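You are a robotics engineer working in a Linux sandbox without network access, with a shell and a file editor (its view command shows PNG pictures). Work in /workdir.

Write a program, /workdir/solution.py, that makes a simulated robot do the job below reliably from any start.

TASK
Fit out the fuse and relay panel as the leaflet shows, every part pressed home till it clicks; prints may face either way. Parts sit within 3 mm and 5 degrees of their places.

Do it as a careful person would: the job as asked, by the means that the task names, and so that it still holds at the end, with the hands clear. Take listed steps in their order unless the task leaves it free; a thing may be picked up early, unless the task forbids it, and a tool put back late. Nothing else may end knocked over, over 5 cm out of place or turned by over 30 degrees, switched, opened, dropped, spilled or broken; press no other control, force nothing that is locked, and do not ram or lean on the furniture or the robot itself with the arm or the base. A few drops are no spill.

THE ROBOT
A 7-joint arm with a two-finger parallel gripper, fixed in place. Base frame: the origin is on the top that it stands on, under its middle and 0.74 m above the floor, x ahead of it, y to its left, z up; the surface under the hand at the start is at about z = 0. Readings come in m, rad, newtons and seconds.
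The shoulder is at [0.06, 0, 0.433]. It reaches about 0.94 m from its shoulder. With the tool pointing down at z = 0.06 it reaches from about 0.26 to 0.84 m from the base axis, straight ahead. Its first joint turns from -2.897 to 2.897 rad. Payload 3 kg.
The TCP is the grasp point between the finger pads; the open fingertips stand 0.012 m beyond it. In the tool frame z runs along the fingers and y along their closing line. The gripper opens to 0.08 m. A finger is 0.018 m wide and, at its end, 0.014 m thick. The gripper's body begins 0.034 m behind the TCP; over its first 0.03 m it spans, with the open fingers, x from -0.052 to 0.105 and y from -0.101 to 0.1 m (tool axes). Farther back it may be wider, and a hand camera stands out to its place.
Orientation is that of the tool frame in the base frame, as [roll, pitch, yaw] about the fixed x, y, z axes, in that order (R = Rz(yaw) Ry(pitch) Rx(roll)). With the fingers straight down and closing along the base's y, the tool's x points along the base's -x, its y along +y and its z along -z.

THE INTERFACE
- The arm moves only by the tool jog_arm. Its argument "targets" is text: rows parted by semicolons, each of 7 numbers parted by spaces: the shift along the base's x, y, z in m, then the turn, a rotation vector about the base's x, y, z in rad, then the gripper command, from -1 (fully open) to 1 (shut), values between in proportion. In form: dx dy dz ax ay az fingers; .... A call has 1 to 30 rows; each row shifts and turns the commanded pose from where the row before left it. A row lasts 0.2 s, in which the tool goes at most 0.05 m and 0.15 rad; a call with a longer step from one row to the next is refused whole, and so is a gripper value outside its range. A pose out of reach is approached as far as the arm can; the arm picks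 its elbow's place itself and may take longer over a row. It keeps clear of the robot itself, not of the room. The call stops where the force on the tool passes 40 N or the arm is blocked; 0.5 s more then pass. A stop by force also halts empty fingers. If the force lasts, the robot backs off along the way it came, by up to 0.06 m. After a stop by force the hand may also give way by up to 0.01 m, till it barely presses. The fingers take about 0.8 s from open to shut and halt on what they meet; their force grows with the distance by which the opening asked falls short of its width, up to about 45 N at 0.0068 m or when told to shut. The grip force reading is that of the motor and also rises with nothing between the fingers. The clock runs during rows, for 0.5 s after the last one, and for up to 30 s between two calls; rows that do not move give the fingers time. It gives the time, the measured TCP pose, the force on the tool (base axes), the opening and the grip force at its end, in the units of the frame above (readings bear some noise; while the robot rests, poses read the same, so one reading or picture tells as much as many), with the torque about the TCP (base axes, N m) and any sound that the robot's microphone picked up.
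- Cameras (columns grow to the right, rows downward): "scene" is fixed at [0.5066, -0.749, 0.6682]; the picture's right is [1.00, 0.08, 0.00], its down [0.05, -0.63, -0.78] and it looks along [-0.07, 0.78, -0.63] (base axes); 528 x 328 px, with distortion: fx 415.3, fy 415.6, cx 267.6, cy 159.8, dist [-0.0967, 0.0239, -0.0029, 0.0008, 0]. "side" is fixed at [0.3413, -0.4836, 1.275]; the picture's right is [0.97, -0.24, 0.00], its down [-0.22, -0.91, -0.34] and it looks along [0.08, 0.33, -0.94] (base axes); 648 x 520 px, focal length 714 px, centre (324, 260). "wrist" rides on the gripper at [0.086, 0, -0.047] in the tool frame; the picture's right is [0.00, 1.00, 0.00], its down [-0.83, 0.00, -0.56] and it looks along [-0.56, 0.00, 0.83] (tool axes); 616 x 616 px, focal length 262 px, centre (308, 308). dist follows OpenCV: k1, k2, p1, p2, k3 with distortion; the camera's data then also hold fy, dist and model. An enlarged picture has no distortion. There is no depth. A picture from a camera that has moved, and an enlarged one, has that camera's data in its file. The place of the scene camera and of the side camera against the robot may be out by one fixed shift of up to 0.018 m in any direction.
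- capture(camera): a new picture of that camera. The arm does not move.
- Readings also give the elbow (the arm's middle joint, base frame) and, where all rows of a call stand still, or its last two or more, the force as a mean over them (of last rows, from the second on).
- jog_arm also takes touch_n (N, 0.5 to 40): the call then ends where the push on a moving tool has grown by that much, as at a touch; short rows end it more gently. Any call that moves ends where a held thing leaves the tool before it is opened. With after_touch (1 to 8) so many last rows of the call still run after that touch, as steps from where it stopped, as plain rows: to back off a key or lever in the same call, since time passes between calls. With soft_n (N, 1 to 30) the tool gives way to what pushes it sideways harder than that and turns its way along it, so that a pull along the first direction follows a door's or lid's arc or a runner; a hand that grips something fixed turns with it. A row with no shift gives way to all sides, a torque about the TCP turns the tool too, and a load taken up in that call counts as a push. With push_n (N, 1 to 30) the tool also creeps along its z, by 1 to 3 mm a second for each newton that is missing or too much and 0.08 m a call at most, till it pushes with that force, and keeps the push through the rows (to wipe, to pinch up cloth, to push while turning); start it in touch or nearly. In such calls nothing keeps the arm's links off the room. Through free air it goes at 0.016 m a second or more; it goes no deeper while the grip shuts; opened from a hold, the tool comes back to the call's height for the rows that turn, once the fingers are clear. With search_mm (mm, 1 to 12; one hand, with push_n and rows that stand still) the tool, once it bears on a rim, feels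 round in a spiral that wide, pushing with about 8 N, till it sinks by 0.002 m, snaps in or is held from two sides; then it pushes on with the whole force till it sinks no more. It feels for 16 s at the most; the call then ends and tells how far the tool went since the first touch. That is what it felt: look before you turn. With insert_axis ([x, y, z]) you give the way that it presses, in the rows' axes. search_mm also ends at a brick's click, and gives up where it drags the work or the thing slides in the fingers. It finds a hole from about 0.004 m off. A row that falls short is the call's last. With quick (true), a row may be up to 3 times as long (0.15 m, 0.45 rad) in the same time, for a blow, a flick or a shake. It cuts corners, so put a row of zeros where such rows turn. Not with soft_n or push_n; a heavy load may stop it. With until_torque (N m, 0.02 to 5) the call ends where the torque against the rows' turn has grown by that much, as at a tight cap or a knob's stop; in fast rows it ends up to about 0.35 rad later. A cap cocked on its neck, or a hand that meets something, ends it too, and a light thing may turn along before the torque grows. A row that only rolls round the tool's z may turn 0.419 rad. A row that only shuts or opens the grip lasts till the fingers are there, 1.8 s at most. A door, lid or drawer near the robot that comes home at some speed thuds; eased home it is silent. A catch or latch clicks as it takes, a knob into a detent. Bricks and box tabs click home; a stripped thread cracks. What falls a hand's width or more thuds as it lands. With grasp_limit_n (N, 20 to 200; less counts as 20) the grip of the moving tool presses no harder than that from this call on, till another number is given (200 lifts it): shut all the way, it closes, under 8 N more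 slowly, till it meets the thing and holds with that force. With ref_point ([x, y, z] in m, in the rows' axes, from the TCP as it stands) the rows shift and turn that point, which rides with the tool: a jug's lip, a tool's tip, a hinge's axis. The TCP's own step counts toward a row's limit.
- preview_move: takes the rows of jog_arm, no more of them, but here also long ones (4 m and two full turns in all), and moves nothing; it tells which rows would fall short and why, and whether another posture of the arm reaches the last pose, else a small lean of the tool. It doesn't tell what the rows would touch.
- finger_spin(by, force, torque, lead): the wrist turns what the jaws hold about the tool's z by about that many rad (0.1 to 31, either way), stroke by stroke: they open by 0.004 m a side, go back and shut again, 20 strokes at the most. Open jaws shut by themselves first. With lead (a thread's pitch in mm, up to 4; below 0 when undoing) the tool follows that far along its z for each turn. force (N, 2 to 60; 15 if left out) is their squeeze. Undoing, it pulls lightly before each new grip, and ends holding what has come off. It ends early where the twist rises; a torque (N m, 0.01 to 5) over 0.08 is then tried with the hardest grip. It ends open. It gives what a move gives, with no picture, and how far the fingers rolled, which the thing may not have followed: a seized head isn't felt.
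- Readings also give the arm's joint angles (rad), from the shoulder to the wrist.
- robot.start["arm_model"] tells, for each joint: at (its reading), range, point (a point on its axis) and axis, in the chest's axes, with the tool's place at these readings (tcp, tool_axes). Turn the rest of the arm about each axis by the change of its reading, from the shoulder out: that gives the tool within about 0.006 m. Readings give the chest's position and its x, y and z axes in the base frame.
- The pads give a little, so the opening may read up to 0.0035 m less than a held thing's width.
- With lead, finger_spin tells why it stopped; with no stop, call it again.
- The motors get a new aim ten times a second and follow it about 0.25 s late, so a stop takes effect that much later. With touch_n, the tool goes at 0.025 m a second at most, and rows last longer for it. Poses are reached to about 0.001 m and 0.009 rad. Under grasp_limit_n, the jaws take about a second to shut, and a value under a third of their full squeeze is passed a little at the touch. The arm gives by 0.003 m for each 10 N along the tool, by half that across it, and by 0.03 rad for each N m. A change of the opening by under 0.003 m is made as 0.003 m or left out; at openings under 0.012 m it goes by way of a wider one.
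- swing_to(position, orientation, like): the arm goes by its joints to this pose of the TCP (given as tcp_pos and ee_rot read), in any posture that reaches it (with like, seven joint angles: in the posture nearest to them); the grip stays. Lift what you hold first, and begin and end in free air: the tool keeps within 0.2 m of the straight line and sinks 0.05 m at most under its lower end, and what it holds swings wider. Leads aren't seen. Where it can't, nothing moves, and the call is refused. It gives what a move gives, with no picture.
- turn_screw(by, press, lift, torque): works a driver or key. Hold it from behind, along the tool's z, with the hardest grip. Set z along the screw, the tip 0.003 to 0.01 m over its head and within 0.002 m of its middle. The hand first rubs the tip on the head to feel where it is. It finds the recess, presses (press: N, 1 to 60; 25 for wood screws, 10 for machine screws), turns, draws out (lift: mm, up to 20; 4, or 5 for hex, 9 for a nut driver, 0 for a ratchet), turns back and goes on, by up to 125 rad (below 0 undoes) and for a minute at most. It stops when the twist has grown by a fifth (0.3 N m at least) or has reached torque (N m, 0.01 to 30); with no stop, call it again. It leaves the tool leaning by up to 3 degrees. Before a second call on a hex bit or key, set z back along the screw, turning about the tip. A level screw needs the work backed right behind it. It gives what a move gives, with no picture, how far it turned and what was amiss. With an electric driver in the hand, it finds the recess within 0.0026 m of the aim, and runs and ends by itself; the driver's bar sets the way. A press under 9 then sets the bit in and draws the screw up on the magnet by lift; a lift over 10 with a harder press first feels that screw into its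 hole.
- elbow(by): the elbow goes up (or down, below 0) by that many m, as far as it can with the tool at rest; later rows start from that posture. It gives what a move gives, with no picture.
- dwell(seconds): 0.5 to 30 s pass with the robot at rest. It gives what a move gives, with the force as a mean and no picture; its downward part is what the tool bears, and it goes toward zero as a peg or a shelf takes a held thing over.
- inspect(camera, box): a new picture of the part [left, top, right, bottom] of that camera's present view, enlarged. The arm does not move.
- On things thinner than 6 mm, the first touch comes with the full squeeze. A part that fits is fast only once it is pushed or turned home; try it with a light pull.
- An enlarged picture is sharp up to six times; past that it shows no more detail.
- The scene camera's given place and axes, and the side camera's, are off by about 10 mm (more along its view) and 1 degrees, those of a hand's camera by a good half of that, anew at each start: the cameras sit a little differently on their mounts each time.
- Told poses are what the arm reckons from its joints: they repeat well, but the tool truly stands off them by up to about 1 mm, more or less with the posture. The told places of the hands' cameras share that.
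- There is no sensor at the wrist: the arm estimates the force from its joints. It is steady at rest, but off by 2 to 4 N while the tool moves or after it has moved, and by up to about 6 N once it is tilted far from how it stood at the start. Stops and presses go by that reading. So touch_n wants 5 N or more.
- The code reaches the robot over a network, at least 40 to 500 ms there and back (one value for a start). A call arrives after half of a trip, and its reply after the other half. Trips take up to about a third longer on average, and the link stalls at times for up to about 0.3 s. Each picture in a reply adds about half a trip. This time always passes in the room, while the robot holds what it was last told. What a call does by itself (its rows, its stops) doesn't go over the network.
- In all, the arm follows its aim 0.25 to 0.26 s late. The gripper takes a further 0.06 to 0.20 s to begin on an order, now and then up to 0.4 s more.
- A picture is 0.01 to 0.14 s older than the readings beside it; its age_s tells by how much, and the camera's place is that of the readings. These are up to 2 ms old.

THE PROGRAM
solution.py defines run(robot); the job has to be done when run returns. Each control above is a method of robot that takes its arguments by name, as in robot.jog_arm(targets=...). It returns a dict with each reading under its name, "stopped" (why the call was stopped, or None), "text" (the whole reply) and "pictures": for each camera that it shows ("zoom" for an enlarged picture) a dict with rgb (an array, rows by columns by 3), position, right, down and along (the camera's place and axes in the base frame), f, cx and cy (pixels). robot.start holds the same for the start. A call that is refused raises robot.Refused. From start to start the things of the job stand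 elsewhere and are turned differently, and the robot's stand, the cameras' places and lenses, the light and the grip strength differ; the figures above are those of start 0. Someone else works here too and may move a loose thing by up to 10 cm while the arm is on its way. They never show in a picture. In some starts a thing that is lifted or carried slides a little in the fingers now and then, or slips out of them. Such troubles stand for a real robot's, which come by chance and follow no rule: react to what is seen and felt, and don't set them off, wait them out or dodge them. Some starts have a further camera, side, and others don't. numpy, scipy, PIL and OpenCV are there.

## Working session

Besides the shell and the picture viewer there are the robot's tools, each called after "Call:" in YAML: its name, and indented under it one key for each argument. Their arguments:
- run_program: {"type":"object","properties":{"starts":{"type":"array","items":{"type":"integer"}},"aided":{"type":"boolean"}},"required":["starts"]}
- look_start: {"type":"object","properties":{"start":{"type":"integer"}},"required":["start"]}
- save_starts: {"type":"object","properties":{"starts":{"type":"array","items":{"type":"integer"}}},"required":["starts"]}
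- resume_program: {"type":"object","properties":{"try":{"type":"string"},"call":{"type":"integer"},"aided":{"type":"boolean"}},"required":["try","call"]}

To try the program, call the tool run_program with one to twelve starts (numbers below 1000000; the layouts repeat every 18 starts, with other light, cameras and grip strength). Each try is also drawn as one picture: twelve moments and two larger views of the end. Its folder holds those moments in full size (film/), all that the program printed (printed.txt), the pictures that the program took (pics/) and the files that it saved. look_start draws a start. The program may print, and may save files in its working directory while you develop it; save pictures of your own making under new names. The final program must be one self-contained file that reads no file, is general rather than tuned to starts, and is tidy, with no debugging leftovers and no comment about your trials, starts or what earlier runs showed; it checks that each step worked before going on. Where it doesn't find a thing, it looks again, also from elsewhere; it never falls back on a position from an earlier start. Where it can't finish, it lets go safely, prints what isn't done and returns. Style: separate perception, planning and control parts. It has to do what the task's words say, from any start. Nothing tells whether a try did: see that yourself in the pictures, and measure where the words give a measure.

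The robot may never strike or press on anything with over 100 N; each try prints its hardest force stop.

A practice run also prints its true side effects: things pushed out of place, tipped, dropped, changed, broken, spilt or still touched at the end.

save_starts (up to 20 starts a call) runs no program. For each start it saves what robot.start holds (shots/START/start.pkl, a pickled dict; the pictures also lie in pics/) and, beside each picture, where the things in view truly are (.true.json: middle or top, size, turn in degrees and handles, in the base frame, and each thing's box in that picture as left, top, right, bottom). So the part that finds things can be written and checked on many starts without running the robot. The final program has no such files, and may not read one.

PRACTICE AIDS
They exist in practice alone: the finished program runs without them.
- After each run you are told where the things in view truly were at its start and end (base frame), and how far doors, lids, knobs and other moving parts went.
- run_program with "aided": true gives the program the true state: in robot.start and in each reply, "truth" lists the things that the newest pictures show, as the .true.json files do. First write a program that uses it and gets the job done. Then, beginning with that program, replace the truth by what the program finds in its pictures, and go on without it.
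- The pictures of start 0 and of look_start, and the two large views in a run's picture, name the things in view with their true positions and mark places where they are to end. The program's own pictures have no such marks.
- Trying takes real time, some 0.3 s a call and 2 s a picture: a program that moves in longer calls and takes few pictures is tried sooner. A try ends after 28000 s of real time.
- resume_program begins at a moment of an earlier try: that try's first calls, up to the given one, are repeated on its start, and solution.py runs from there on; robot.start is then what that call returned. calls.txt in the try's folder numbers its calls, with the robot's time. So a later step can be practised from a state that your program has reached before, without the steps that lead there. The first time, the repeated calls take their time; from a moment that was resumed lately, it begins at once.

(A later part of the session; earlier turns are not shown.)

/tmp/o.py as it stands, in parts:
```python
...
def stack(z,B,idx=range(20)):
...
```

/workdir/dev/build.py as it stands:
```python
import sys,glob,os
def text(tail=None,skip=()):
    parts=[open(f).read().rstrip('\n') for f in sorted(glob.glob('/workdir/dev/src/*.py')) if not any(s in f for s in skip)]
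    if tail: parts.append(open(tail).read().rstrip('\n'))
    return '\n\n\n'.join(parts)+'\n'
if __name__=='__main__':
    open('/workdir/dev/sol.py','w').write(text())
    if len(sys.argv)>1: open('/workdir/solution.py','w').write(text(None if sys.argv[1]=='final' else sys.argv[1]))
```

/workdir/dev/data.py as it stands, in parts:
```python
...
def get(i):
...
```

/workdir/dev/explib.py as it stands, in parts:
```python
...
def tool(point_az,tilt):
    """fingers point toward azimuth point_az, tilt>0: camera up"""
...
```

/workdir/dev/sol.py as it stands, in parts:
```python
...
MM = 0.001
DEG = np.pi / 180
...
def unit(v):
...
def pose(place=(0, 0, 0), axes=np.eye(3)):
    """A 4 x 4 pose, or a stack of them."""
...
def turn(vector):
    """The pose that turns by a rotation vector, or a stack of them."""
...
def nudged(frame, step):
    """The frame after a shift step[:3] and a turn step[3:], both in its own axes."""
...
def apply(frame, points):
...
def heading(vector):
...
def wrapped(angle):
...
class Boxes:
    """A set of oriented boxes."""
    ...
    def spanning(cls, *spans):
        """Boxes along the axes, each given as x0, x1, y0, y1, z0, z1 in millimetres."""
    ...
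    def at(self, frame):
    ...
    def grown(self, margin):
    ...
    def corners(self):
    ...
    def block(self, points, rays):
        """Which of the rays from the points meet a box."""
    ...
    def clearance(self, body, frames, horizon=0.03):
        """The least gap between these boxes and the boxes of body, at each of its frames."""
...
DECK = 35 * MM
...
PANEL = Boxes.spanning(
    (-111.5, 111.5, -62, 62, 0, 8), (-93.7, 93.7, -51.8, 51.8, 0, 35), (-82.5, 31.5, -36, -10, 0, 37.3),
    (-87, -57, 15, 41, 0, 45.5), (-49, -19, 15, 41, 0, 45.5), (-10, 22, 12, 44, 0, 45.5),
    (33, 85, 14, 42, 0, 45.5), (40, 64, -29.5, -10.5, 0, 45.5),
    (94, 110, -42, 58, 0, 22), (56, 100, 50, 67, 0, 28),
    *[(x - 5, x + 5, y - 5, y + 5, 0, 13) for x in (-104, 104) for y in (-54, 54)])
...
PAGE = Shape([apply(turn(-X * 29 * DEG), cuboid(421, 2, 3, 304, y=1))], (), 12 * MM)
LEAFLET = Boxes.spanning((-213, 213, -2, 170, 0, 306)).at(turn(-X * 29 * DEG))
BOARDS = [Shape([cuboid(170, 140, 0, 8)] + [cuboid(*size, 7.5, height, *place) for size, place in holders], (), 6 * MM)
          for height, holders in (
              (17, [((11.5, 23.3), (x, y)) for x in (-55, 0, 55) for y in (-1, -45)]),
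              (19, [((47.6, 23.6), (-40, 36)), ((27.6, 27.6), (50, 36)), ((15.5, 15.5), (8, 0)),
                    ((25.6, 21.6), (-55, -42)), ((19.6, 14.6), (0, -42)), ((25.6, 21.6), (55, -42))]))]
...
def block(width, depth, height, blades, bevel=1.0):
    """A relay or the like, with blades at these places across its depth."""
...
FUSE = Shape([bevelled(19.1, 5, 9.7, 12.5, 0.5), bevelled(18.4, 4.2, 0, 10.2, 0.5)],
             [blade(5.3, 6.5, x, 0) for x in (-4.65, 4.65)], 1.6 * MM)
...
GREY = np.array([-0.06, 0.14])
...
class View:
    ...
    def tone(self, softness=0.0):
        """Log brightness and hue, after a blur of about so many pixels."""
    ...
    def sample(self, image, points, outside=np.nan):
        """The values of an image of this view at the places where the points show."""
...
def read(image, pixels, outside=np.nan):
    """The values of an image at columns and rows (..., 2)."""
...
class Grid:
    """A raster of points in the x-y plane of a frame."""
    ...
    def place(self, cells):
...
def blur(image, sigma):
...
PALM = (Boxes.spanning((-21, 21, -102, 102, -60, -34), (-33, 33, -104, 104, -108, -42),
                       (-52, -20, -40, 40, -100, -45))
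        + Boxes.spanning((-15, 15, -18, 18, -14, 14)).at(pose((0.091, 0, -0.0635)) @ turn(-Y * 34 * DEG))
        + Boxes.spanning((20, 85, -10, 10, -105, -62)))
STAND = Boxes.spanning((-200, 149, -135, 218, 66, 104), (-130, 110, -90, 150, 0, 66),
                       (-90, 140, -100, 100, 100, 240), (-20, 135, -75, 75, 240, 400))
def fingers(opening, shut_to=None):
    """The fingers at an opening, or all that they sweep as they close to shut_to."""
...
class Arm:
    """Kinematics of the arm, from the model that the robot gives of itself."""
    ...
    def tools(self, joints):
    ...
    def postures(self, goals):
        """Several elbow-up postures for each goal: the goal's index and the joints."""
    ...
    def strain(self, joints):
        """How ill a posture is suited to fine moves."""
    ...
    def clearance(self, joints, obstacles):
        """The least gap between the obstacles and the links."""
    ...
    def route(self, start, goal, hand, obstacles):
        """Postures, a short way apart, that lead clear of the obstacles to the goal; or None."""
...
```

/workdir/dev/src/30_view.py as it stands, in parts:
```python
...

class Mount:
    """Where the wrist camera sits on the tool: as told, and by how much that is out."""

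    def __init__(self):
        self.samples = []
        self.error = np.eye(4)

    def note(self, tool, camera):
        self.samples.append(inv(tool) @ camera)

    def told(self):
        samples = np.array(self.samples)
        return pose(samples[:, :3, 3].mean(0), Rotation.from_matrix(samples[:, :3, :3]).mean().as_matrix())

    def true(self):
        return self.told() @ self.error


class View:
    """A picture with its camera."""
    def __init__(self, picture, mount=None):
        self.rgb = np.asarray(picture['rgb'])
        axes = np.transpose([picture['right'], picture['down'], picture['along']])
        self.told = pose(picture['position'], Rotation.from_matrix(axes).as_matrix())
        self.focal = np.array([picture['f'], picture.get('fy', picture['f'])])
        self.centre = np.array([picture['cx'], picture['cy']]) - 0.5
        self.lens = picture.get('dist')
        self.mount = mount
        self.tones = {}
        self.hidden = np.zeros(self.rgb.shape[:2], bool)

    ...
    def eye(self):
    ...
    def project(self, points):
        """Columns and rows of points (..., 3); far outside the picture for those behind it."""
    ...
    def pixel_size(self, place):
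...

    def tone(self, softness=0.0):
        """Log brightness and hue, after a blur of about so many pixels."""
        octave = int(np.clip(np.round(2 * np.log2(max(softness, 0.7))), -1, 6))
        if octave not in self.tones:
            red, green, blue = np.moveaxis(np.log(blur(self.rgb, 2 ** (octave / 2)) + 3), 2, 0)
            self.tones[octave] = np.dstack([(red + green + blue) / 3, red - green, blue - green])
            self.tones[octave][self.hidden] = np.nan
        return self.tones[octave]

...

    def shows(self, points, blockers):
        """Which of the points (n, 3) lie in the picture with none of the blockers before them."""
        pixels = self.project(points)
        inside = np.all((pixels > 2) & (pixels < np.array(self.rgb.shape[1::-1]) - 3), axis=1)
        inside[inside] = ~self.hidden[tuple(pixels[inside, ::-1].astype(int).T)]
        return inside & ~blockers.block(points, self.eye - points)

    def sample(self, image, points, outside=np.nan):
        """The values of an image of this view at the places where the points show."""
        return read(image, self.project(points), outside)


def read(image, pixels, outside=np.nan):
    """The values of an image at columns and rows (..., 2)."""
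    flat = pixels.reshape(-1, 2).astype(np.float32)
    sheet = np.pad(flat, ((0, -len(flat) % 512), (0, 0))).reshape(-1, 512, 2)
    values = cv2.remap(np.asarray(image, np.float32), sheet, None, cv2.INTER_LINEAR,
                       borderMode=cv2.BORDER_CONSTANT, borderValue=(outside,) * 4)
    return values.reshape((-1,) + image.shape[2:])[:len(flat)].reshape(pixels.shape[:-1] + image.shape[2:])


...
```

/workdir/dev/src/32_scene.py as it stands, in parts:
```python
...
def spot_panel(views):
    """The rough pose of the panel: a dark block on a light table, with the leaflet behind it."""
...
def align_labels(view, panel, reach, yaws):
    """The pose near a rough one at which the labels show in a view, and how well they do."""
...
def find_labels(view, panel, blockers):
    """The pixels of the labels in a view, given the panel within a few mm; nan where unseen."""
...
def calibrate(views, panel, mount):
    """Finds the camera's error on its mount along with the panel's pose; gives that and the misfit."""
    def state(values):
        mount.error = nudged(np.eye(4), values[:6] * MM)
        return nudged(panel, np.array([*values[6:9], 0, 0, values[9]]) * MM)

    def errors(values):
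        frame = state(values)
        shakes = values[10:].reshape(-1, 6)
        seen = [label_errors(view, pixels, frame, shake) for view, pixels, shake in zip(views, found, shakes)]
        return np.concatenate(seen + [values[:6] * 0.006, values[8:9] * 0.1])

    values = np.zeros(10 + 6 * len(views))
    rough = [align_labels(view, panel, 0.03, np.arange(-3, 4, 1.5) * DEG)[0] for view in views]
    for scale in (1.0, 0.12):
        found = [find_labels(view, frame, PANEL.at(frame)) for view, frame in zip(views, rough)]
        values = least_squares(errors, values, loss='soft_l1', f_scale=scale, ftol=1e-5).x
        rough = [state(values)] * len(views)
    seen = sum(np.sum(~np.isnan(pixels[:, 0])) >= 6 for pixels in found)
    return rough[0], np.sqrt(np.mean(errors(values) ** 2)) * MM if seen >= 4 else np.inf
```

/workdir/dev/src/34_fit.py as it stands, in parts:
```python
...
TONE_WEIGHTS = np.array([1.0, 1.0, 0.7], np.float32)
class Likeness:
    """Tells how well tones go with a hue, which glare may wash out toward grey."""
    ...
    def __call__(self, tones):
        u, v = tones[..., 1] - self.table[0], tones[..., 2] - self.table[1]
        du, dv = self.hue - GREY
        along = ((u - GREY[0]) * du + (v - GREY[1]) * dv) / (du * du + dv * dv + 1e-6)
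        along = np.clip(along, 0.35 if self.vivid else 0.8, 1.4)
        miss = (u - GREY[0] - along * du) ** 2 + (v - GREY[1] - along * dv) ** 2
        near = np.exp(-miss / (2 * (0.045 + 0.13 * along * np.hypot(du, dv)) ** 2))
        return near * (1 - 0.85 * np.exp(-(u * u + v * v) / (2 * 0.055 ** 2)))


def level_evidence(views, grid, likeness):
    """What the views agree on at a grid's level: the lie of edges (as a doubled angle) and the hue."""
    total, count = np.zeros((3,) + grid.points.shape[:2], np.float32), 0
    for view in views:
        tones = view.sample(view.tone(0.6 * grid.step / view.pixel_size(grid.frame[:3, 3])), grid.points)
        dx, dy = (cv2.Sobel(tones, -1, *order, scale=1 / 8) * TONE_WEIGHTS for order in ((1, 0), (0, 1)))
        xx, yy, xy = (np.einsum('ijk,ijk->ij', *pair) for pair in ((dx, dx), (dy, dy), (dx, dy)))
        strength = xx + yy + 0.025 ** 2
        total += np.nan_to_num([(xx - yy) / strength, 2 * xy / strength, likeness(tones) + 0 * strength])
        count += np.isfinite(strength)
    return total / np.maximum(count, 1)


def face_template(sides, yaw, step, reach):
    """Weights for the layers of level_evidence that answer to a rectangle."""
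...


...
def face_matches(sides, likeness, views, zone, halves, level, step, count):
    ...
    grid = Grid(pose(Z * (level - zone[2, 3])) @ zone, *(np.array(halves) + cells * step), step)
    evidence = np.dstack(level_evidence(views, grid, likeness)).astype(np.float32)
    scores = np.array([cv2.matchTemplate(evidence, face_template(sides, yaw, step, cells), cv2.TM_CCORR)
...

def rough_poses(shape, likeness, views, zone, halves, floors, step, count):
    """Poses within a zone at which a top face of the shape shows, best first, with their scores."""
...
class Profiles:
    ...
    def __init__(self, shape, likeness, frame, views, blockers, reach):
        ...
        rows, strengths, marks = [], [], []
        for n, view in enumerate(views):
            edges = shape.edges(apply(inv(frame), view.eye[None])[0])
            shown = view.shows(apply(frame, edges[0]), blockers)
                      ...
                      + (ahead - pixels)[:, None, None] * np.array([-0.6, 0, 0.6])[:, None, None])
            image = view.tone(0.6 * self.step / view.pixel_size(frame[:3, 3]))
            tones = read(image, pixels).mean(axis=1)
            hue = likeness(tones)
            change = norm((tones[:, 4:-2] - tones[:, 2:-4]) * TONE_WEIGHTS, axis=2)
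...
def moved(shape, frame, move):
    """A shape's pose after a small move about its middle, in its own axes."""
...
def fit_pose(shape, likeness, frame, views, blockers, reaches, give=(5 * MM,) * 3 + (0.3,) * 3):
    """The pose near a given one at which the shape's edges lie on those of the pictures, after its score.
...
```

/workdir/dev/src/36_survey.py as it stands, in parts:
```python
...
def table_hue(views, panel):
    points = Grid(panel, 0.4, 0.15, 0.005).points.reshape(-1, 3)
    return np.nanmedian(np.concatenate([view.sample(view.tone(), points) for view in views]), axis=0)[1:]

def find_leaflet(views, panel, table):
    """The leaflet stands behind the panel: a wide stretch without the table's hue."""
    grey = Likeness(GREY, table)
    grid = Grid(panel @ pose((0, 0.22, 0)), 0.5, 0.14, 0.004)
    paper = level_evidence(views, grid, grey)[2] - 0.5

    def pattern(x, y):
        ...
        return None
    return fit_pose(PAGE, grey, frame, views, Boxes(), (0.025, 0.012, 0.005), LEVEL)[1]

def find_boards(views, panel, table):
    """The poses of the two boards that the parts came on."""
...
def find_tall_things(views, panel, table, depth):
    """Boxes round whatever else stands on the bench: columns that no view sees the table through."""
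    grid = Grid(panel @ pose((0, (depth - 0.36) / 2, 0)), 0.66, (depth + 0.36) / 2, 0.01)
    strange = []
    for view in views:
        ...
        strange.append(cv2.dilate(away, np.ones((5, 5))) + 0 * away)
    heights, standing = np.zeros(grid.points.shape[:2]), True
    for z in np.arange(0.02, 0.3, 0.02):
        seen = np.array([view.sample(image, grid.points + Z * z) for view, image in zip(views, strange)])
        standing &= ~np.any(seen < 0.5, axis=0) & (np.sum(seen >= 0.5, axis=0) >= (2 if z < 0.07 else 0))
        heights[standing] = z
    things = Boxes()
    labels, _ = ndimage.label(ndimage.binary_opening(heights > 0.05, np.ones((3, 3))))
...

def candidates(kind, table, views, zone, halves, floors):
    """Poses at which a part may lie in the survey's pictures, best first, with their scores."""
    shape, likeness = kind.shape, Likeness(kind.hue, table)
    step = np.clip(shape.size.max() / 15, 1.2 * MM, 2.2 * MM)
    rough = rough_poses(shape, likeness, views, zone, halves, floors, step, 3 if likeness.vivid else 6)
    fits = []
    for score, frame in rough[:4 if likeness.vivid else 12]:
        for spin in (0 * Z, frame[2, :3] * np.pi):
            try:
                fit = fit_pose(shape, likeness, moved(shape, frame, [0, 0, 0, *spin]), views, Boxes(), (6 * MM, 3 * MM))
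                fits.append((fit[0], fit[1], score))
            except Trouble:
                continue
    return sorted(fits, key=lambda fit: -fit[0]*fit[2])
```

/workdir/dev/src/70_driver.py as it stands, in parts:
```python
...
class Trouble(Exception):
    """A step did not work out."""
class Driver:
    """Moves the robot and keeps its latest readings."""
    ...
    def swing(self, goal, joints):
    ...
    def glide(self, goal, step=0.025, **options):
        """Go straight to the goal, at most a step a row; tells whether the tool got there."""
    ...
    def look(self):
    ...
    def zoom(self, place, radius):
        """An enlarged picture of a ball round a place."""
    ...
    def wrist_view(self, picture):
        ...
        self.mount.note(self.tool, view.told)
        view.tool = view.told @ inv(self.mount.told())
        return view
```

View /tmp/m.png

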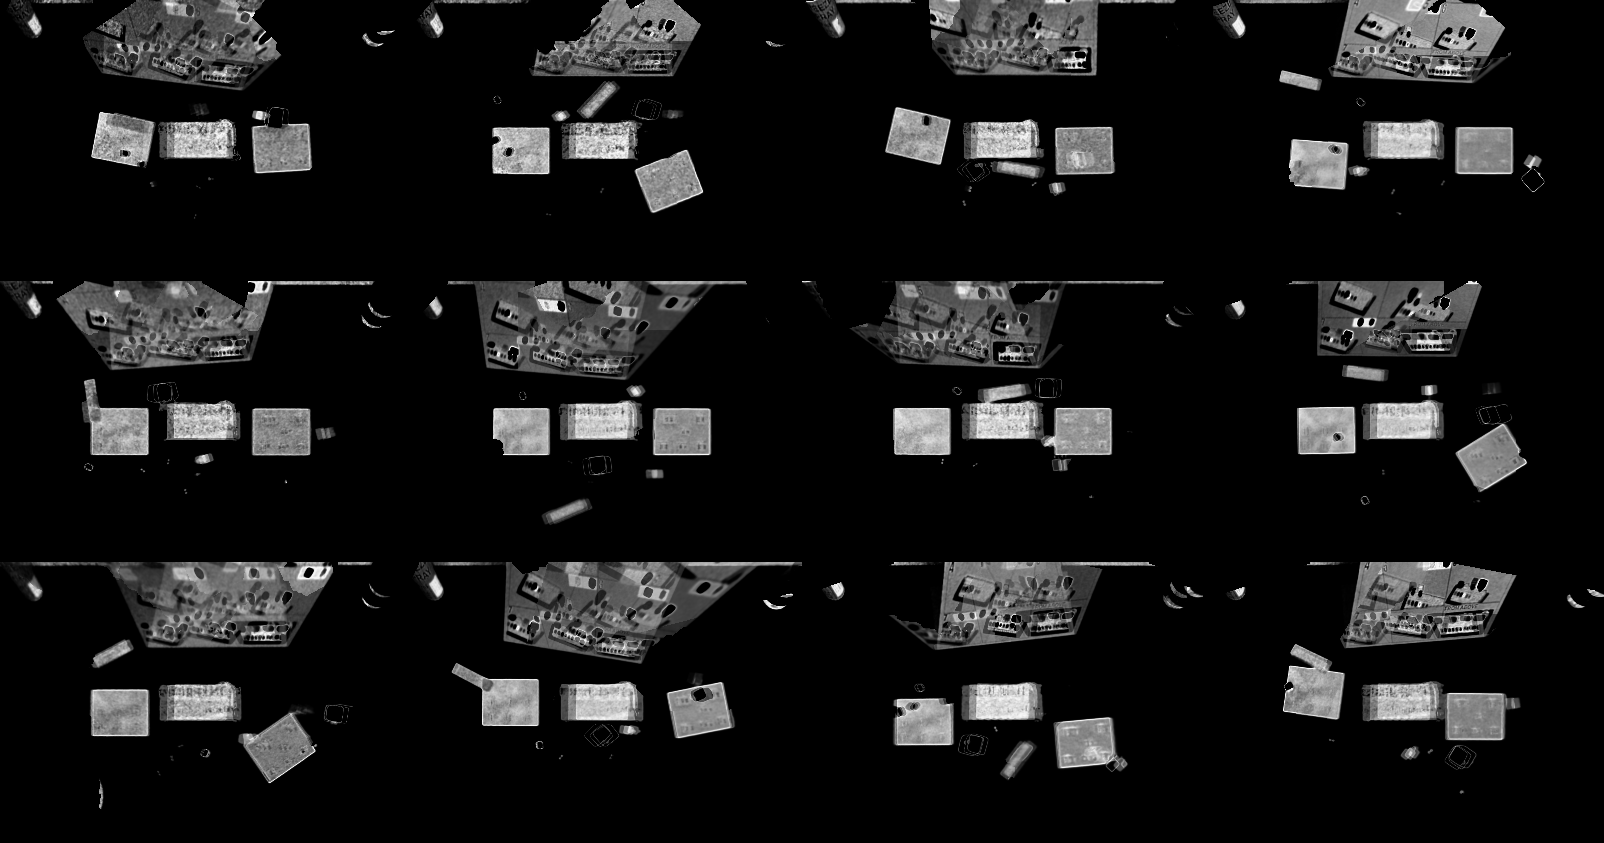

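```bash
cd /workdir/dev; python3 - <<'E'
s=open('src/34_fit.py').read()
s=s.replace('''def level_evidence(''','''class Strangeness:
    """Tells how far tones are from having the table's hue."""

    vivid = False

    def __init__(self, table):
        self.table = table

    def __call__(self, tones):
        return np.clip(norm(tones[..., 1:] - self.table, axis=-1) / 0.04 - 0.9, 0, 1)


def level_evidence(''',1)
open('src/34_fit.py','w').write(s)
s=open('src/36_survey.py').read()
s=s.replace('''    grey = Likeness(GREY, table)
    grid = Grid(panel @ pose((0, 0.22, 0)), 0.5, 0.14, 0.004)
    paper = level_evidence(views, grid, grey)[2] - 0.5
''','''    grid = Grid(panel @ pose((0, 0.22, 0)), 0.5, 0.14, 0.004)
    paper = level_evidence(views, grid, Strangeness(table))[2]
''').replace("fit_pose(PAGE, grey,","fit_pose(PAGE, Strangeness(table),")
a=s.index('def candidates')
s=s[:a]+'''def candidates(kind, table, views, zone, halves, floors):
    """Poses at which a part may lie in the survey's pictures, best first, with their scores."""
    shape, likeness = kind.shape, Likeness(kind.hue, table)
    step = np.clip(shape.size.max() / 15, 1.0 * MM, 2.2 * MM)
    zones = [(zone, halves)]
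    if likeness.vivid or shape is FUSE:
        grid = Grid(pose(Z * (floors[0] + shape.size.min() - zone[2, 3])) @ zone, *halves, 0.003)
        hue = np.nan_to_num([view.sample(likeness(view.tone(1)), grid.points) for view in views]).max(axis=0)
        size = shape.size.max() / grid.step
        blobs = blur(hue, 0.25 * size) - blur(hue, 0.7 * size)
        peaks = np.argwhere((blobs == ndimage.maximum_filter(blobs, int(size))) & (blobs > 0.05))
        peaks = peaks[np.argsort(-blobs[tuple(peaks.T)])][:4 if likeness.vivid else 10]
        zones = [(pose(grid.place(peak[::-1])), [0.008 + 0.2 * shape.size.max()] * 2) for peak in peaks]
    rough = [pair for part in zones for pair in
             rough_poses(shape, likeness, views, *part, floors, step, 2 if len(zones) > 1 else 6)]
    fits = []
    for score, frame in sorted(rough, key=lambda pair: -pair[0])[:6 if likeness.vivid else 12]:
        for spin in (0 * Z, frame[2, :3] * np.pi):
            try:
                fit = fit_pose(shape, likeness, moved(shape, frame, [0, 0, 0, *spin]), views, Boxes(), (6 * MM, 3 * MM))
                fits.append((fit[0], fit[1], score))
            except Trouble:
                continue
    return sorted(fits, key=lambda fit: -fit[0]*fit[2])
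'''
open('src/36_survey.py','w').write(s)
s=open('t_survey.py').read()
s=s.replace("e<9","e<12").replace("e>=9","e>=12")
open('t_survey.py','w').write(s)
E
python3 build.py;  time OMP_NUM_THREADS=1 python3 t_survey.py
```

```text
0 leaf [-0.1  0.6  1.9] -0.0 b [-1.4  0.4  1. ] 0.4 b [-0.3  1.  -1. ] 0.3 
    5 A fuse rank 8 good 0.28*1.03@8 bad 0.35*1.00@260 
    7.5 A fuse rank None good - bad 0.24*0.95@120 
    fuse cover rank 0 good 0.22*0.90@5 bad 0.23*0.83@96 
    starter relay rank None good - bad 0.20*0.39@190 
    flasher unit rank 0 good 0.25*1.16@1 bad 0.28*0.76@87 
    diode block rank 2 good 0.25*1.42@2 bad 0.38*1.32@450 
    tall [] times 0.9 8.9 0.1
1 leaf [ 0.9 -1.4  0.1] -0.1 b [ 0.9 -0.7 -2.4] -0.1 b [ 0.3 -2.1 -4. ] -0.5 
    7.5 A fuse rank 0 good 0.34*1.17@4 bad 0.33*1.17@12 
    30 A fuse rank 2 good 0.25*0.98@1 bad 0.26*1.20@205 
    lamp relay rank 4 good 0.21*1.15@3 bad 0.36*0.88@242 
    flasher unit rank 1 good 0.19*1.14@9 bad 0.31*0.73@144 
    test port bung rank 0 good 0.26*1.06@3 bad 0.21*1.04@496 
    tall [] times 0.9 8.8 0.1
2 leaf [-0.2  1.3  1.8] 0.1 b [ 1.2  1.1 -0.4] 0.2 b [ 2.2  1.  -1.1] 0.2 
    5 A fuse rank None good - bad 0.40*0.97@253 
    7.5 A fuse rank None good - bad 0.17*0.93@177 
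    30 A fuse rank 0 good 0.35*1.22@2 bad 0.24*1.26@290 
    fuse cover rank 0 good 0.16*1.32@2 bad 0.20*0.76@377 
    lamp relay rank 6 good 0.22*1.16@3 bad 0.29*1.01@102 
    diode block rank 2 good 0.30*1.43@3 bad 0.33*1.41@22 
    tall [] times 0.8 8.2 0.1
3 leaf [1.3 1.  2.5] 0.3 b [-0.6 -0.5 -0. ] -0.2 b [ 1.   0.9 -1.7] -0.1 
    5 A fuse rank 0 good 0.42*1.24@1 bad 0.40*1.06@256 
    10 A fuse rank 0 good 0.41*1.40@1 bad 0.39*1.06@182 
    30 A fuse rank 1 good 0.23*1.03@2 bad 0.19*1.23@54 
    lamp relay rank 9 good 0.23*1.10@3 bad 0.44*1.37@500 
    diode block rank 2 good 0.19*1.31@11 bad 0.28*1.40@25 
    tall [] times 0.8 8.1 0.1
4 leaf [-1.6 -0.7 -0.4] 0.0 b [-1.4 -0.5 -1.3] 0.1 b [-0.6 -0.8 -2.3] 0.1 
    5 A fuse rank None good - bad 0.39*1.05@273 
    15 A fuse rank None good - bad 0.15*0.72@338 
    fuse cover rank 0 good 0.18*1.10@2 bad 0.24*0.71@95 
    starter relay rank None good - bad 0.20*0.42@309 
    lamp relay rank 6 good 0.33*1.08@8 bad 0.55*1.37@356 
    flasher unit rank 0 good 0.36*1.18@8 bad 0.34*1.16@15 
    diode block rank 0 good 0.44*1.35@8 bad 0.40*1.44@21 
    tall [] times 0.8 8.6 0.1
5 leaf [ 0.4 -1.5  0. ] 0.0 b [-0.2 -1.2  0.3] 0.1 b [-0.  -1.6 -2. ] 0.0 
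    5 A fuse rank None good - bad 0.32*1.20@246 
    fuse cover rank None good - bad 0.26*0.67@244 
    lamp relay rank 0 good 0.23*1.32@1 bad 0.25*1.12@19 
    diode block rank 2 good 0.38*1.39@7 bad 0.43*1.43@19 
    tall [] times 0.8 8.7 0.1
6 leaf [-1.3  1.   1.5] 0.0 b [ 0.1  1.1 -1.5] 0.1 b [-0.3  1.3 -1.9] 0.1 
    5 A fuse rank 0 good 0.28*1.28@10 bad 0.32*1.04@384 
    fuse cover rank 0 good 0.22*1.36@1 bad 0.30*0.83@329 
    starter relay rank 0 good 0.38*1.42@2 bad 0.32*1.51@14 
    lamp relay rank 0 good 0.35*1.08@1 bad 0.39*0.91@159 
    flasher unit rank 0 good 0.28*0.88@2 bad 0.26*0.71@217 
    diode block rank 5 good 0.27*1.06@1 bad 0.31*1.25@16 
    tall [] times 0.8 8.6 0.1
7 leaf [-1.1  1.4  0.6] -0.5 b [ 0.1  0.9 -1.3] 0.2 b [ 1.6  0.1 -2.2] 0.4 
    fuse cover rank 2 good 0.12*1.34@1 bad 0.23*0.79@241 
    starter relay rank 0 good 0.21*1.24@3 bad 0.17*1.14@19 
    lamp relay rank 9 good 0.22*1.13@11 bad 0.36*1.31@20 
    flasher unit rank 4 good 0.20*1.00@4 bad 0.24*1.00@12 
    diode block rank 1 good 0.26*1.28@3 bad 0.26*1.44@19 
    tall [] times 0.8 8.4 0.1
8 leaf [ 1.4 -0.2  0.1] 0.4 b [ 1.  -0.5 -2. ] 0.1 b [-0.   0.6 -0.9] -0.3 
    10 A fuse rank 0 good 0.34*1.19@2 bad 0.35*1.11@160 
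    15 A fuse rank None good - bad 0.19*0.83@418 
    30 A fuse rank 2 good 0.24*1.00@0 bad 0.23*1.22@418 
    fuse cover rank 4 good 0.09*1.27@2 bad 0.20*0.79@171 
    starter relay rank 0 good 0.28*1.42@7 bad 0.28*1.24@16 
    lamp relay rank 4 good 0.21*1.08@5 bad 0.33*0.87@99 
    flasher unit rank 0 good 0.15*0.98@5 bad 0.16*0.72@168 
    tall [] times 0.8 8.3 0.1
9 leaf [0.5 1.  0. ] -0.1 b [ 0.7  0.3 -1.6] 0.0 b [ 1.4  0.6 -1.7] 0.2 
    30 A fuse rank 2 good 0.28*0.90@2 bad 0.27*1.27@96 
    fuse cover rank 0 good 0.21*1.17@6 bad 0.26*0.70@189 
    starter relay rank 0 good 0.55*1.45@8 bad 0.44*1.49@16 
    flasher unit rank 8 good 0.17*0.93@11 bad 0.25*0.78@78 
    ignition unit rank 0 good 0.24*1.13@8 bad 0.26*0.81@14 
    diode block rank 2 good 0.41*1.30@2 bad 0.44*1.44@17 
    tall [] times 0.8 8.5 0.1
10 leaf [-1.2 -1.4  1.7] 0.6 b [-0.5 -0.4 -1.5] 0.4 b [-1.2 -0.5 -2.2] 0.5 
    5 A fuse rank None good - bad 0.39*1.19@145 
    30 A fuse rank 2 good 0.23*0.90@2 bad 0.22*1.39@261 
    fuse cover rank 8 good 0.08*1.26@2 bad 0.29*0.76@356 
    lamp relay rank 1 good 0.31*0.94@6 bad 0.35*0.87@589 
    flasher unit rank 0 good 0.35*0.80@11 bad 0.34*0.81@385 
    tall [([0.5, 0.28], [0.05, 0.05, 0.3])] times 0.8 8.4 0.1
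11 leaf [-0.1  0.1  1.9] -0.2 b [ 0.5  0.4 -0.5] 0.3 b [ 0.5  0.4 -0.6] -0.3 
    15 A fuse rank 0 good 0.49*1.37@6 bad 0.38*1.37@12 
    7.5 A fuse rank None good - bad 0.22*1.05@130 
    lamp relay rank 5 good 0.27*1.25@10 bad 0.40*1.30@330 
    diode block rank None good - bad 0.37*1.01@418 
    tall [] times 0.8 8.5 0.1
12 leaf [2.  0.8 0.7] 0.4 b [-0.3  0.7 -0.7] 0.1 b [ 0.1  0.8 -1.8] -0.4 
    5 A fuse rank None good - bad 0.38*1.11@195 
    30 A fuse rank 0 good 0.34*1.38@0 bad 0.27*1.29@388 
    starter relay rank 2 good 0.33*1.35@2 bad 0.31*1.46@13 
    lamp relay rank 0 good 0.41*1.12@1 bad 0.38*1.01@175 
    flasher unit rank 0 good 0.29*0.82@0 bad 0.31*0.69@208 
    ignition unit rank 0 good 0.28*1.07@9 bad 0.25*0.99@17 
    diode block rank 0 good 0.45*1.44@2 bad 0.33*1.42@15 
    tall [([0.49, 0.3], [0.05, 0.07, 0.3])] times 0.7 8.0 0.1
13 leaf [-0.7  1.   1.6] -0.4 b [ 0.1  1.5 -2.1] 0.0 b [ 0.1  1.3 -2.3] 0.3 
    5 A fuse rank 0 good 0.36*1.07@1 bad 0.30*1.09@166 
    7.5 A fuse rank 0 good 0.35*1.15@9 bad 0.32*1.15@13 
    30 A fuse rank 2 good 0.28*1.04@7 bad 0.23*1.30@143 
    fuse cover rank 0 good 0.20*1.33@2 bad 0.22*0.88@96 
    starter relay rank 0 good 0.35*1.32@11 bad 0.31*1.23@15 
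    lamp relay rank 3 good 0.31*1.11@9 bad 0.46*1.01@94 
    flasher unit rank 5 good 0.22*0.82@1 bad 0.24*0.85@258 
    tall [] times 0.8 8.5 0.1
14 leaf [ 1.2 -0.4  0.5] -0.3 b [ 1.2 -1.8 -2. ] 0.5 b [ 1.1 -1.1 -1.3] 0.0 
    7.5 A fuse rank None good - bad 0.49*1.07@273 
    flasher unit rank 0 good 0.17*1.08@3 bad 0.14*0.92@12 
    diode block rank 0 good 0.53*1.41@3 bad 0.37*1.50@23 
    tall [] times 0.8 8.3 0.1
15 leaf [ 3.2 -0.1  1.3] 0.4 b [ 0.6  0.3 -2.5] 0.4 b [ 0.5  0.3 -0.8] -0.2 
    5 A fuse rank None good - bad 0.30*0.96@308 
    7.5 A fuse rank None good - bad 0.20*0.87@128 
    fuse cover rank 10 good 0.12*0.67@1 bad 0.29*0.59@75 
    lamp relay rank 0 good 0.32*1.20@1 bad 0.28*0.97@190 
    flasher unit rank 0 good 0.28*1.04@7 bad 0.28*1.04@13 
    diode block rank 0 good 0.48*1.32@1 bad 0.38*1.31@296 
    tall [] times 0.8 8.8 0.1
16 leaf [ 1.9 -1.8  1. ] -0.1 b [ 1.7 -1.4 -3. ] -0.2 b [ 0.9 -2.  -1.4] -0.2 
    5 A fuse rank None good - bad 0.37*1.04@187 
    10 A fuse rank 0 good 0.41*1.01@9 bad 0.36*1.09@206 
    20 A fuse rank 0 good 0.23*0.83@0 bad 0.18*0.77@117 
    fuse cover rank 0 good 0.21*1.29@8 bad 0.28*0.76@132 
    starter relay rank 0 good 0.39*1.40@1 bad 0.29*1.44@19 
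    lamp relay rank 0 good 0.40*1.24@3 bad 0.33*1.34@18 
    flasher unit rank 0 good 0.22*0.95@9 bad 0.23*0.72@439 
    diode block rank 2 good 0.25*1.25@2 bad 0.37*1.42@483 
    tall [] times 0.8 8.7 0.1
17 leaf [-1.7 -1.6  0.9] 0.1 b [-1.1 -1.6  0.1] 0.3 b [-0.6 -1.  -2.4] 0.1 
    10 A fuse rank 3 good 0.31*0.84@1 bad 0.27*1.18@361 
    7.5 A fuse rank None good - bad 0.22*0.94@164 
    fuse cover rank 0 good 0.16*1.25@2 bad 0.23*0.75@200 
    lamp relay rank 10 good 0.23*1.01@10 bad 0.46*1.46@365 
    flasher unit rank 0 good 0.20*1.09@1 bad 0.27*0.78@164 
    ignition unit rank 0 good 0.16*1.22@3 bad 0.16*1.06@12 
    diode block rank 4 good 0.26*0.91@4 bad 0.32*1.22@457 
    tall [] times 0.8 8.8 0.1
real	1m28.962s
user	2m54.529s
sys	0m0.703s
```

```bash
cd /workdir/dev; python3 - <<'E'
s=open('src/30_view.py').read()
a=s.index('    def tone(self'); b=s.index('    def shows(')
s=s[:a]+'''    def tones(self, pixels, softness):
        """Log brightness and hue at pixels, after a blur of about so many of them; nan where unseen."""
        octave = int(np.clip(np.round(2 * np.log2(max(softness, 0.7))), -1, 6))
        if octave not in self.blurred:
            self.blurred[octave] = np.dstack([cv2.GaussianBlur(self.rgb, (0, 0), 2 ** (octave / 2)),
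                                              np.where(self.hidden, 0, 255).astype(np.uint8)])
        values = read(self.blurred[octave], pixels)
        tones = np.log(values[..., :3] + np.float32(3)) @ TO_TONE
        tones[values[..., 3] < 255] = np.nan
        return tones

    def hide(self, boxes):
        """From now on leave out what these boxes cover, and no more."""
        rows, columns = np.indices(np.array(self.hidden.shape) // 6) * 6 + 3
        rays = self.rays(np.column_stack([columns.ravel(), rows.ravel()]))
        covered = ndimage.binary_dilation(boxes.block(self.eye + 0 * rays, rays).reshape(rows.shape))
        self.hidden = cv2.resize(covered.astype(np.uint8), self.hidden.shape[::-1]) > 0
        self.blurred = {}

    def window(self, grid):
        """The rows and columns of a grid that the picture takes in, or None."""
        pixels = self.project(grid.points[::4, ::4])
        inside = np.all((pixels > 0) & (pixels < self.hidden.shape[::-1]), axis=2)
        if not inside.any():
            return None
        spans = (np.flatnonzero(inside.any(axis=axis)) * 4 for axis in (1, 0))
        return tuple(slice(max(span[0] - 4, 0), span[-1] + 5) for span in spans)

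'''+s[b:]
s=s.replace("        self.tones = {}\n","        self.blurred = {}\n")
s=s.replace('''    def sample(self, image, points, outside=np.nan):
        """The values of an image of this view at the places where the points show."""
        return read(image, self.project(points), outside)


def read(image, pixels, outside=np.nan):''','''    def sample(self, image, points, outside=np.nan):
        """The values of an image of this view at the places where the points show."""
        return read(np.asarray(image, np.float32), self.project(points), outside)


def read(image, pixels, outside=0):''').replace("cv2.remap(np.asarray(image, np.float32), sheet","cv2.remap(image, sheet")
s=s.replace("class Mount:",'''TO_TONE = np.array([[1 / 3, 1, 0], [1 / 3, -1, -1], [1 / 3, 0, 1]], np.float32)


class Mount:''')
open('src/30_view.py','w').write(s)

s=open('src/34_fit.py').read()
a=s.index('def level_evidence'); b=s.index('def face_template')
s=s[:a]+'''def level_tones(views, grid):
    """For each view that takes in some of a grid: that window of the grid and the tones there."""
    for view in views:
        window = view.window(grid)
        if window is not None:
            points = grid.points[window]
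            yield window, view.tones(view.project(points), 0.6 * grid.step / view.pixel_size(points.mean(axis=(0, 1))))


def level_evidence(views, grid, likeness):
    """What the views agree on at a grid's level: the lie of edges (as a doubled angle) and the hue."""
    total = np.zeros(grid.points.shape[:2] + (4,), np.float32)
    for window, tones in level_tones(views, grid):
        dx, dy = (cv2.Sobel(tones, -1, *order, scale=1 / 8) * TONE_WEIGHTS for order in ((1, 0), (0, 1)))
        xx, yy, xy = (np.einsum('ijk,ijk->ij', *pair) for pair in ((dx, dx), (dy, dy), (dx, dy)))
        strength = xx + yy + 0.025 ** 2
        layers = np.dstack([(xx - yy) / strength, 2 * xy / strength, likeness(tones), np.ones_like(xx)])
        total[window] += np.where(np.isfinite(strength + tones[..., 0])[..., None], layers, 0)
    return total[..., :3] / np.maximum(total[..., 3:], 1)


'''+s[b:]
s=s.replace("evidence = np.dstack(level_evidence(views, grid, likeness)).astype(np.float32)","evidence = level_evidence(views, grid, likeness)")
s=s.replace('''            image = view.tone(0.6 * self.step / view.pixel_size(frame[:3, 3]))
            tones = read(image, pixels).mean(axis=1)
''','''            tones = view.tones(pixels, 0.6 * self.step / view.pixel_size(frame[:3, 3])).mean(axis=1)
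''')
s=s.replace("along = np.clip(along, 0.35 if self.vivid else 0.8, 1.4)","along = np.clip(along, np.clip(0.4 / (np.hypot(du, dv) + 1e-6), 0.35, 0.8), 1.4)")
s=s.replace('''        for n, view in enumerate(views):
            edges =''','''        views = [view for view in views if view.shows(apply(frame, shape.body.corners()[0]), Boxes()).any()]
        for n, view in enumerate(views):
            edges =''')
open('src/34_fit.py','w').write(s)

s=open('src/36_survey.py').read()
s=s.replace('''    points = Grid(panel, 0.4, 0.15, 0.005).points.reshape(-1, 3)
    return np.nanmedian(np.concatenate([view.sample(view.tone(), points) for view in views]), axis=0)[1:]''','''    seen = [tones.reshape(-1, 3) for _, tones in level_tones(views, Grid(panel @ pose(-Y * 0.08), 0.4, 0.2, 0.005))]
    return np.nanmedian(np.concatenate(seen), axis=0)[1:]''').replace("Strangeness(table))[2]","Strangeness(table))[..., 2]")
a=s.index('    strange = []'); b=s.index('    things = Boxes()')
s=s[:a]+'''    heights, standing = np.zeros(grid.points.shape[:2]), True
    for z in np.arange(0.02, 0.3, 0.02):
        seen = np.array([Strangeness(table)(view.tones(view.project(grid.points + Z * z), 3)) for view in views])
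        standing &= ~np.any(seen < 0.1, axis=0) & (np.sum(seen >= 0.1, axis=0) >= (2 if z < 0.07 else 0))
        heights[standing] = z
'''+s[b:]
open('src/36_survey.py','w').write(s)
E
cat > src/55_views.py <<'E'
# ======================================================================================
# Planning: postures and places to look from
# ======================================================================================

def best_posture(arm, goals, costs, hand, obstacles, joints_now, inertia=0.2, margin=0.02):
    """The cheapest goal that the arm reaches with room to spare: the goal and the joints."""
    free = np.flatnonzero(obstacles.clearance(hand, goals) >= margin)
    free = free[np.argsort(costs[free])]
    for batch in np.array_split(free, len(free) // 80 + 1):
        if not len(batch):
            continue
        index, joints = arm.postures(goals[batch])
        if len(index):
            total = (costs[batch[index]] + 0.5 * arm.strain(joints) + inertia * norm(joints - joints_now, axis=1)
                     + np.where(arm.clearance(joints, obstacles) >= margin, 0, np.inf))
            if np.isfinite(total.min()):
                return goals[batch[index[total.argmin()]]], joints[total.argmin()]
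    return None


def lookouts(place, toward, distance, mount, blockers, roll=None):
    """Tool poses from which the camera sees a place, clear of the fingers, and their costs.

    The wish is a camera at that distance in the direction toward, seen from the place.
    """
    goals, costs = [], []
    around = np.arange(8) * np.pi / 4
    leans = [(0, 0)] + [(lean * DEG, side) for lean in (12, 25, 40) for side in around]
    rolls = np.arange(12) * np.pi / 6
    aside = unit(np.cross(toward, X if abs(toward[0]) < 0.9 else Y))
    for lean, side in leans:
        ray = -Rotation.from_rotvec(lean * Rotation.from_rotvec(toward * side).apply(aside)).apply(toward)
        screened = blockers.grown(0.008).block((place - ray * 0.04)[None], -ray[None])[0]
        ups = np.stack([np.cos(rolls), np.sin(rolls), 0 * rolls], axis=1)
        rights = unit(np.cross(ups, ray))
        axes = np.stack([rights, np.cross(ray, rights), np.broadcast_to(ray, rights.shape)], axis=2)
        for stretch in (1, 1.35):
            cameras = pose(place - ray * distance * stretch, axes) @ turn(-X * 17 * DEG)
            goals.append(cameras @ inv(mount))
            unwished = 0 * rolls if roll is None else 0.8 * np.abs(wrapped(rolls - roll))
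            costs.append(3 * lean + 2 * (stretch - 1) + 4 * screened + unwished + 0.5 * (1 + goals[-1][:, 2, 2]))
    return np.concatenate(goals), np.concatenate(costs)
E
cat > src/40_bench.py <<'E'
# ======================================================================================
# What is known of the bench
# ======================================================================================

class Bench:
    """Where things stand, in the base frame."""

    def __init__(self, panel):
        self.panel = panel
        self.table = None
        self.leaflet = None
        self.tall = Boxes()
        self.boards = {}
        self.parts = {}
        self.fitted = []

    def place(self, x, y, z=0.0):
        return apply(self.panel, np.array([[x, y, z]]))[0]

    def home(self, kind):
        return self.panel @ kind.home

    def depth(self):
        """How far behind the panel the bench may be used: as far as the leaflet's prop."""
        return 0.3 if self.leaflet is None else apply(inv(self.panel), self.leaflet[None, :3, 3])[0, 1] + 0.19

    def screens(self):
        """The things that stand high enough to hide parts."""
        return STAND + self.tall + (Boxes() if self.leaflet is None else LEAFLET.at(self.leaflet))

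    def fixtures(self):
        return sum((BOARDS[n].solid.at(frame) for n, frame in self.boards.items()), PANEL.at(self.panel))

    def loose(self, *without):
        return sum((kind.shape.solid.at(frame) for kind, frame in self.parts.items() if kind not in without), Boxes())

    def room(self):
        """The top, and what the arm keeps out of: the back of the bench and the space over it."""
        back = self.depth() / MM
        return Boxes.spanning((-2000, 2000, -2000, 2000, -100, 0), (-2000, 2000, back, 1000, 0, 1500),
                              (-2000, 2000, back - 150, 1000, 560, 1500)).at(self.panel)

    def obstacles(self, *without):
        return self.room() + self.screens() + self.fixtures() + self.loose(*without)
E
cat > src/75_looking.py <<'E'
# ======================================================================================
# Control: getting about and looking
# ======================================================================================

UNEXPLORED = Boxes.spanning((200, 1300, -1300, 1300, 0, 285), (0, 200, 280, 1300, 0, 285), (0, 200, -1300, -220, 0, 285))


class Scout:
    """Takes the hand round the bench and keeps the knowledge of it up to date."""

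    def __init__(self, driver, arm):
        self.driver, self.arm = driver, arm
        self.bench = Bench(spot_panel([View(picture) for picture in driver.reply['pictures'].values()]))
        self.load = Boxes()

    def hand(self):
        return PALM + fingers(self.driver.opening) + self.load

    def travel(self, goal, joints, obstacles):
        way = self.arm.route(self.driver.joints, joints, self.hand(), obstacles)
        if way is None:
            raise Trouble('there is no clear way')
        for step in way[:-1]:
            self.driver.swing(self.arm.tools(step)[0], step)
        self.driver.swing(goal, joints)

    def visit(self, place, toward, distance, obstacles, roll=None, inertia=0.2):
        """Brings the camera to look at a place; tells whether it got there."""
        goals, costs = lookouts(place, unit(toward), distance, self.driver.mount.true(), self.bench.screens(), roll)
        for _ in range(3):
            choice = best_posture(self.arm, goals, costs, self.hand(), obstacles, self.driver.joints, inertia)
            if choice is None:
                break
            try:
                self.travel(*choice, obstacles)
                return True
            except Trouble:
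                costs = costs + 3 * (norm(goals[:, :3] - choice[0][:3], axis=(1, 2)) < 1)
        return False

    def survey(self):
        driver, bench = self.driver, self.bench
        driver.glide(pose(Z * max(0.36 - driver.tool[2, 3], 0)) @ driver.aim)
        self.orient_panel()
        wide, tiles = self.sweep(bench.room() + STAND + UNEXPLORED)
        self.place_large_things(wide, 0.02)
        self.calibrate()
        self.place_large_things(wide, 0.003)
        self.wide, self.tiles = wide, tiles

    def orient_panel(self):
        """Tells the panel's front from its back by its labels, looking again until they show."""
        driver, bench = self.driver, self.bench
        for roll in (None, 0, np.pi / 2, -np.pi / 2):
            if self.visit(bench.place(0, 0), Z, 0.43, STAND + UNEXPLORED, roll):
                yaws = np.concatenate([np.arange(-8, 9, 2), np.arange(172, 189, 2)]) * DEG
                panel, score = align_labels(driver.zoom(bench.place(0, 0), 0.17), bench.panel, 0.05, yaws)
                if score > 0.42:
                    bench.panel = panel
                    return
                bench.panel = spot_panel([driver.look()])
        raise Trouble('the panel was not found')

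    def sweep(self, obstacles):
        """Wide pictures from over the whole bench, and enlarged ones that tile it."""
        wide, tiles = [], []
        for x, y in ((0, 0.06), (-0.26, 0.06), (-0.26, -0.16), (0, -0.16), (0.26, -0.16), (0.26, 0.06)):
            if self.visit(self.bench.place(x, y), Z, 0.42, obstacles):
                wide.append(self.driver.look())
                for dx, dy in itertools.product((-0.1, 0.1), repeat=2):
                    tiles.append(self.driver.zoom(self.bench.place(x + dx, y + dy), 0.125))
        if len(wide) < 3:
            raise Trouble('the bench could not be looked over')
        return wide, tiles

    def mask(self, views, boxes, margin=0.003):
        for view in views:
            view.hide((fingers(view.opening) + PALM[:2]).grown(margin).at(view.tool) + boxes)

    def place_large_things(self, wide, margin):
        bench = self.bench
        self.mask(wide, STAND.grown(margin), margin)
        bench.table = table_hue(wide, bench.panel)
        bench.leaflet = find_leaflet(wide, bench.panel, bench.table)
        bench.tall = Boxes()
        self.mask(wide, bench.screens().grown(margin), margin)
        bench.boards = find_boards(wide, bench.panel, bench.table)
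        self.mask(wide, (bench.screens() + bench.fixtures()).grown(margin), margin)
        bench.tall = find_tall_things(wide, bench.panel, bench.table, bench.depth())

    def calibrate(self):
        """Looks at the panel's labels from all sides to learn how the camera sits on the hand."""
        bench = self.bench
        middle_of_deck = bench.place(0, -0.015, DECK)
        low_things = Boxes.spanning((-550, 550, -350, 350, 0, 50)).at(bench.panel)
        obstacles = bench.room() + STAND + bench.screens().grown(0.02)[len(STAND):] + low_things
        inward = heading(self.arm.shoulder - middle_of_deck)
        views = []
        for twist in (0, 0.7, -0.7):
            for x, y, distance, roll in ((0, 0, 0.19, 0), (0.6, -0.2, 0.2, 1.6), (0, -0.65, 0.3, 1.0),
                                         (0, -0.1, 0.33, -0.5), (-0.6, -0.2, 0.2, -1.6), (0, -0.6, 0.18, -2.5)):
                if self.visit(middle_of_deck, bench.panel[:3, :3] @ [x, y, 1], distance, obstacles, inward + roll + twist):
                    views.append(self.driver.zoom(middle_of_deck, 0.11))
            panel, misfit = calibrate(views, bench.panel, self.driver.mount)
            self.cal = views, misfit
            if misfit < 0.2 * MM:
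                bench.panel = panel
                return
        raise Trouble('the camera could not be calibrated')
E
python3 - <<'E'
s=open('/workdir/dev/src/70_driver.py').read()
s=s.replace("        view.tool = view.told @ inv(self.mount.told())\n","        view.tool, view.opening = view.told @ inv(self.mount.told()), self.opening\n")
open('/workdir/dev/src/70_driver.py','w').write(s)
s=open('/workdir/dev/src/32_scene.py').read()
a=s.index("    values = np.zeros(10 + 6 * len(views))")
s=s[:a]+'''    values = np.zeros(10 + 6 * len(views))
    rough = [align_labels(view, panel, 0.035, np.arange(-3, 4, 1.5) * DEG)[0] for view in views]
    for scale in (1.0, 0.12):
        found = [find_labels(view, frame, PANEL.at(frame)) for view, frame in zip(views, rough)]
        values = least_squares(errors, values, loss='cauchy', f_scale=scale, ftol=1e-5).x
        rough = [state(values)] * len(views)
    seen = sum(np.sum(~np.isnan(pixels[:, 0])) >= 6 for pixels in found)
    return rough[0], np.percentile(np.abs(errors(values)), 85) * MM if seen >= 4 else np.inf
'''
s=s.replace("    for scale in (1.0, 0.12):\n","    for loss, scale in (('soft_l1', 1.0), ('cauchy', 0.15)):\n").replace("loss='cauchy', f_scale","loss=loss, f_scale")
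open('/workdir/dev/src/32_scene.py','w').write(s)
E
cat > hooks.py <<'E'
import pickle, time, os, resource
LOG = open('log.txt', 'w'); T0 = time.time()
np.set_printoptions(suppress=True, linewidth=200, precision=4)
cv2.setNumThreads(1)
def log(*a): print('[%4.0f %4.0f]' % (time.time() - T0, time.process_time()), *a, file=LOG, flush=True)
def pack(v):
    return dict(rgb=cv2.imencode('.png', v.rgb)[1], told=v.told, focal=v.focal, centre=v.centre, tool=v.tool, opening=v.opening)
E
cat hooks.py > collect2.py; cat >> collect2.py <<'E'
def run(robot):
    d = Driver(robot); arm = Arm(robot.start); s = Scout(d, arm)
    tr = s.travel
    def travel(*a):
        try: tr(*a)
        except Trouble as e: log('travel trouble', e); raise
    s.travel = travel
    log('start', os.cpu_count(), os.uname().nodename)
    s.survey()
    log('done', s.cal[1], len(s.cal[0]), len(s.wide), resource.getrusage(0).ru_maxrss)
    pickle.dump(dict(wide=[pack(v) for v in s.wide], tiles=[pack(v) for v in s.tiles], cal=[pack(v) for v in s.cal[0]], error=d.mount.error, told=d.mount.told(), panel=s.bench.panel, start=dict(robot.start)), open('survey.pkl', 'wb'))
E
python3 build.py collect2.py; hostname; python3 - <<'E'
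import sys; sys.path.insert(0,'/workdir/dev')
from data import *
for i in (16,2):
    d=get(i); V=d['V']; E=d['mount'].error.copy(); d['mount'].error=np.eye(4)
    P,m=calibrate([V[k] for k in V if k[:3]=='cal'],nudged(d['panel'],[0.005,0.004,0,0,0,0.01]),d['mount']); print(m/MM,(P-d['panel'])[:3,3]/MM,(d['mount'].error-E)[:3,3]/MM)
E
```

```text
0.053094772008289395 [-0.448 -0.178  0.825] [ 0.291  0.515 -0.734]
0.06260174082234587 [-0.072 -0.052 -0.005] [0.004 0.023 0.002]bash: hostname: command not found
```

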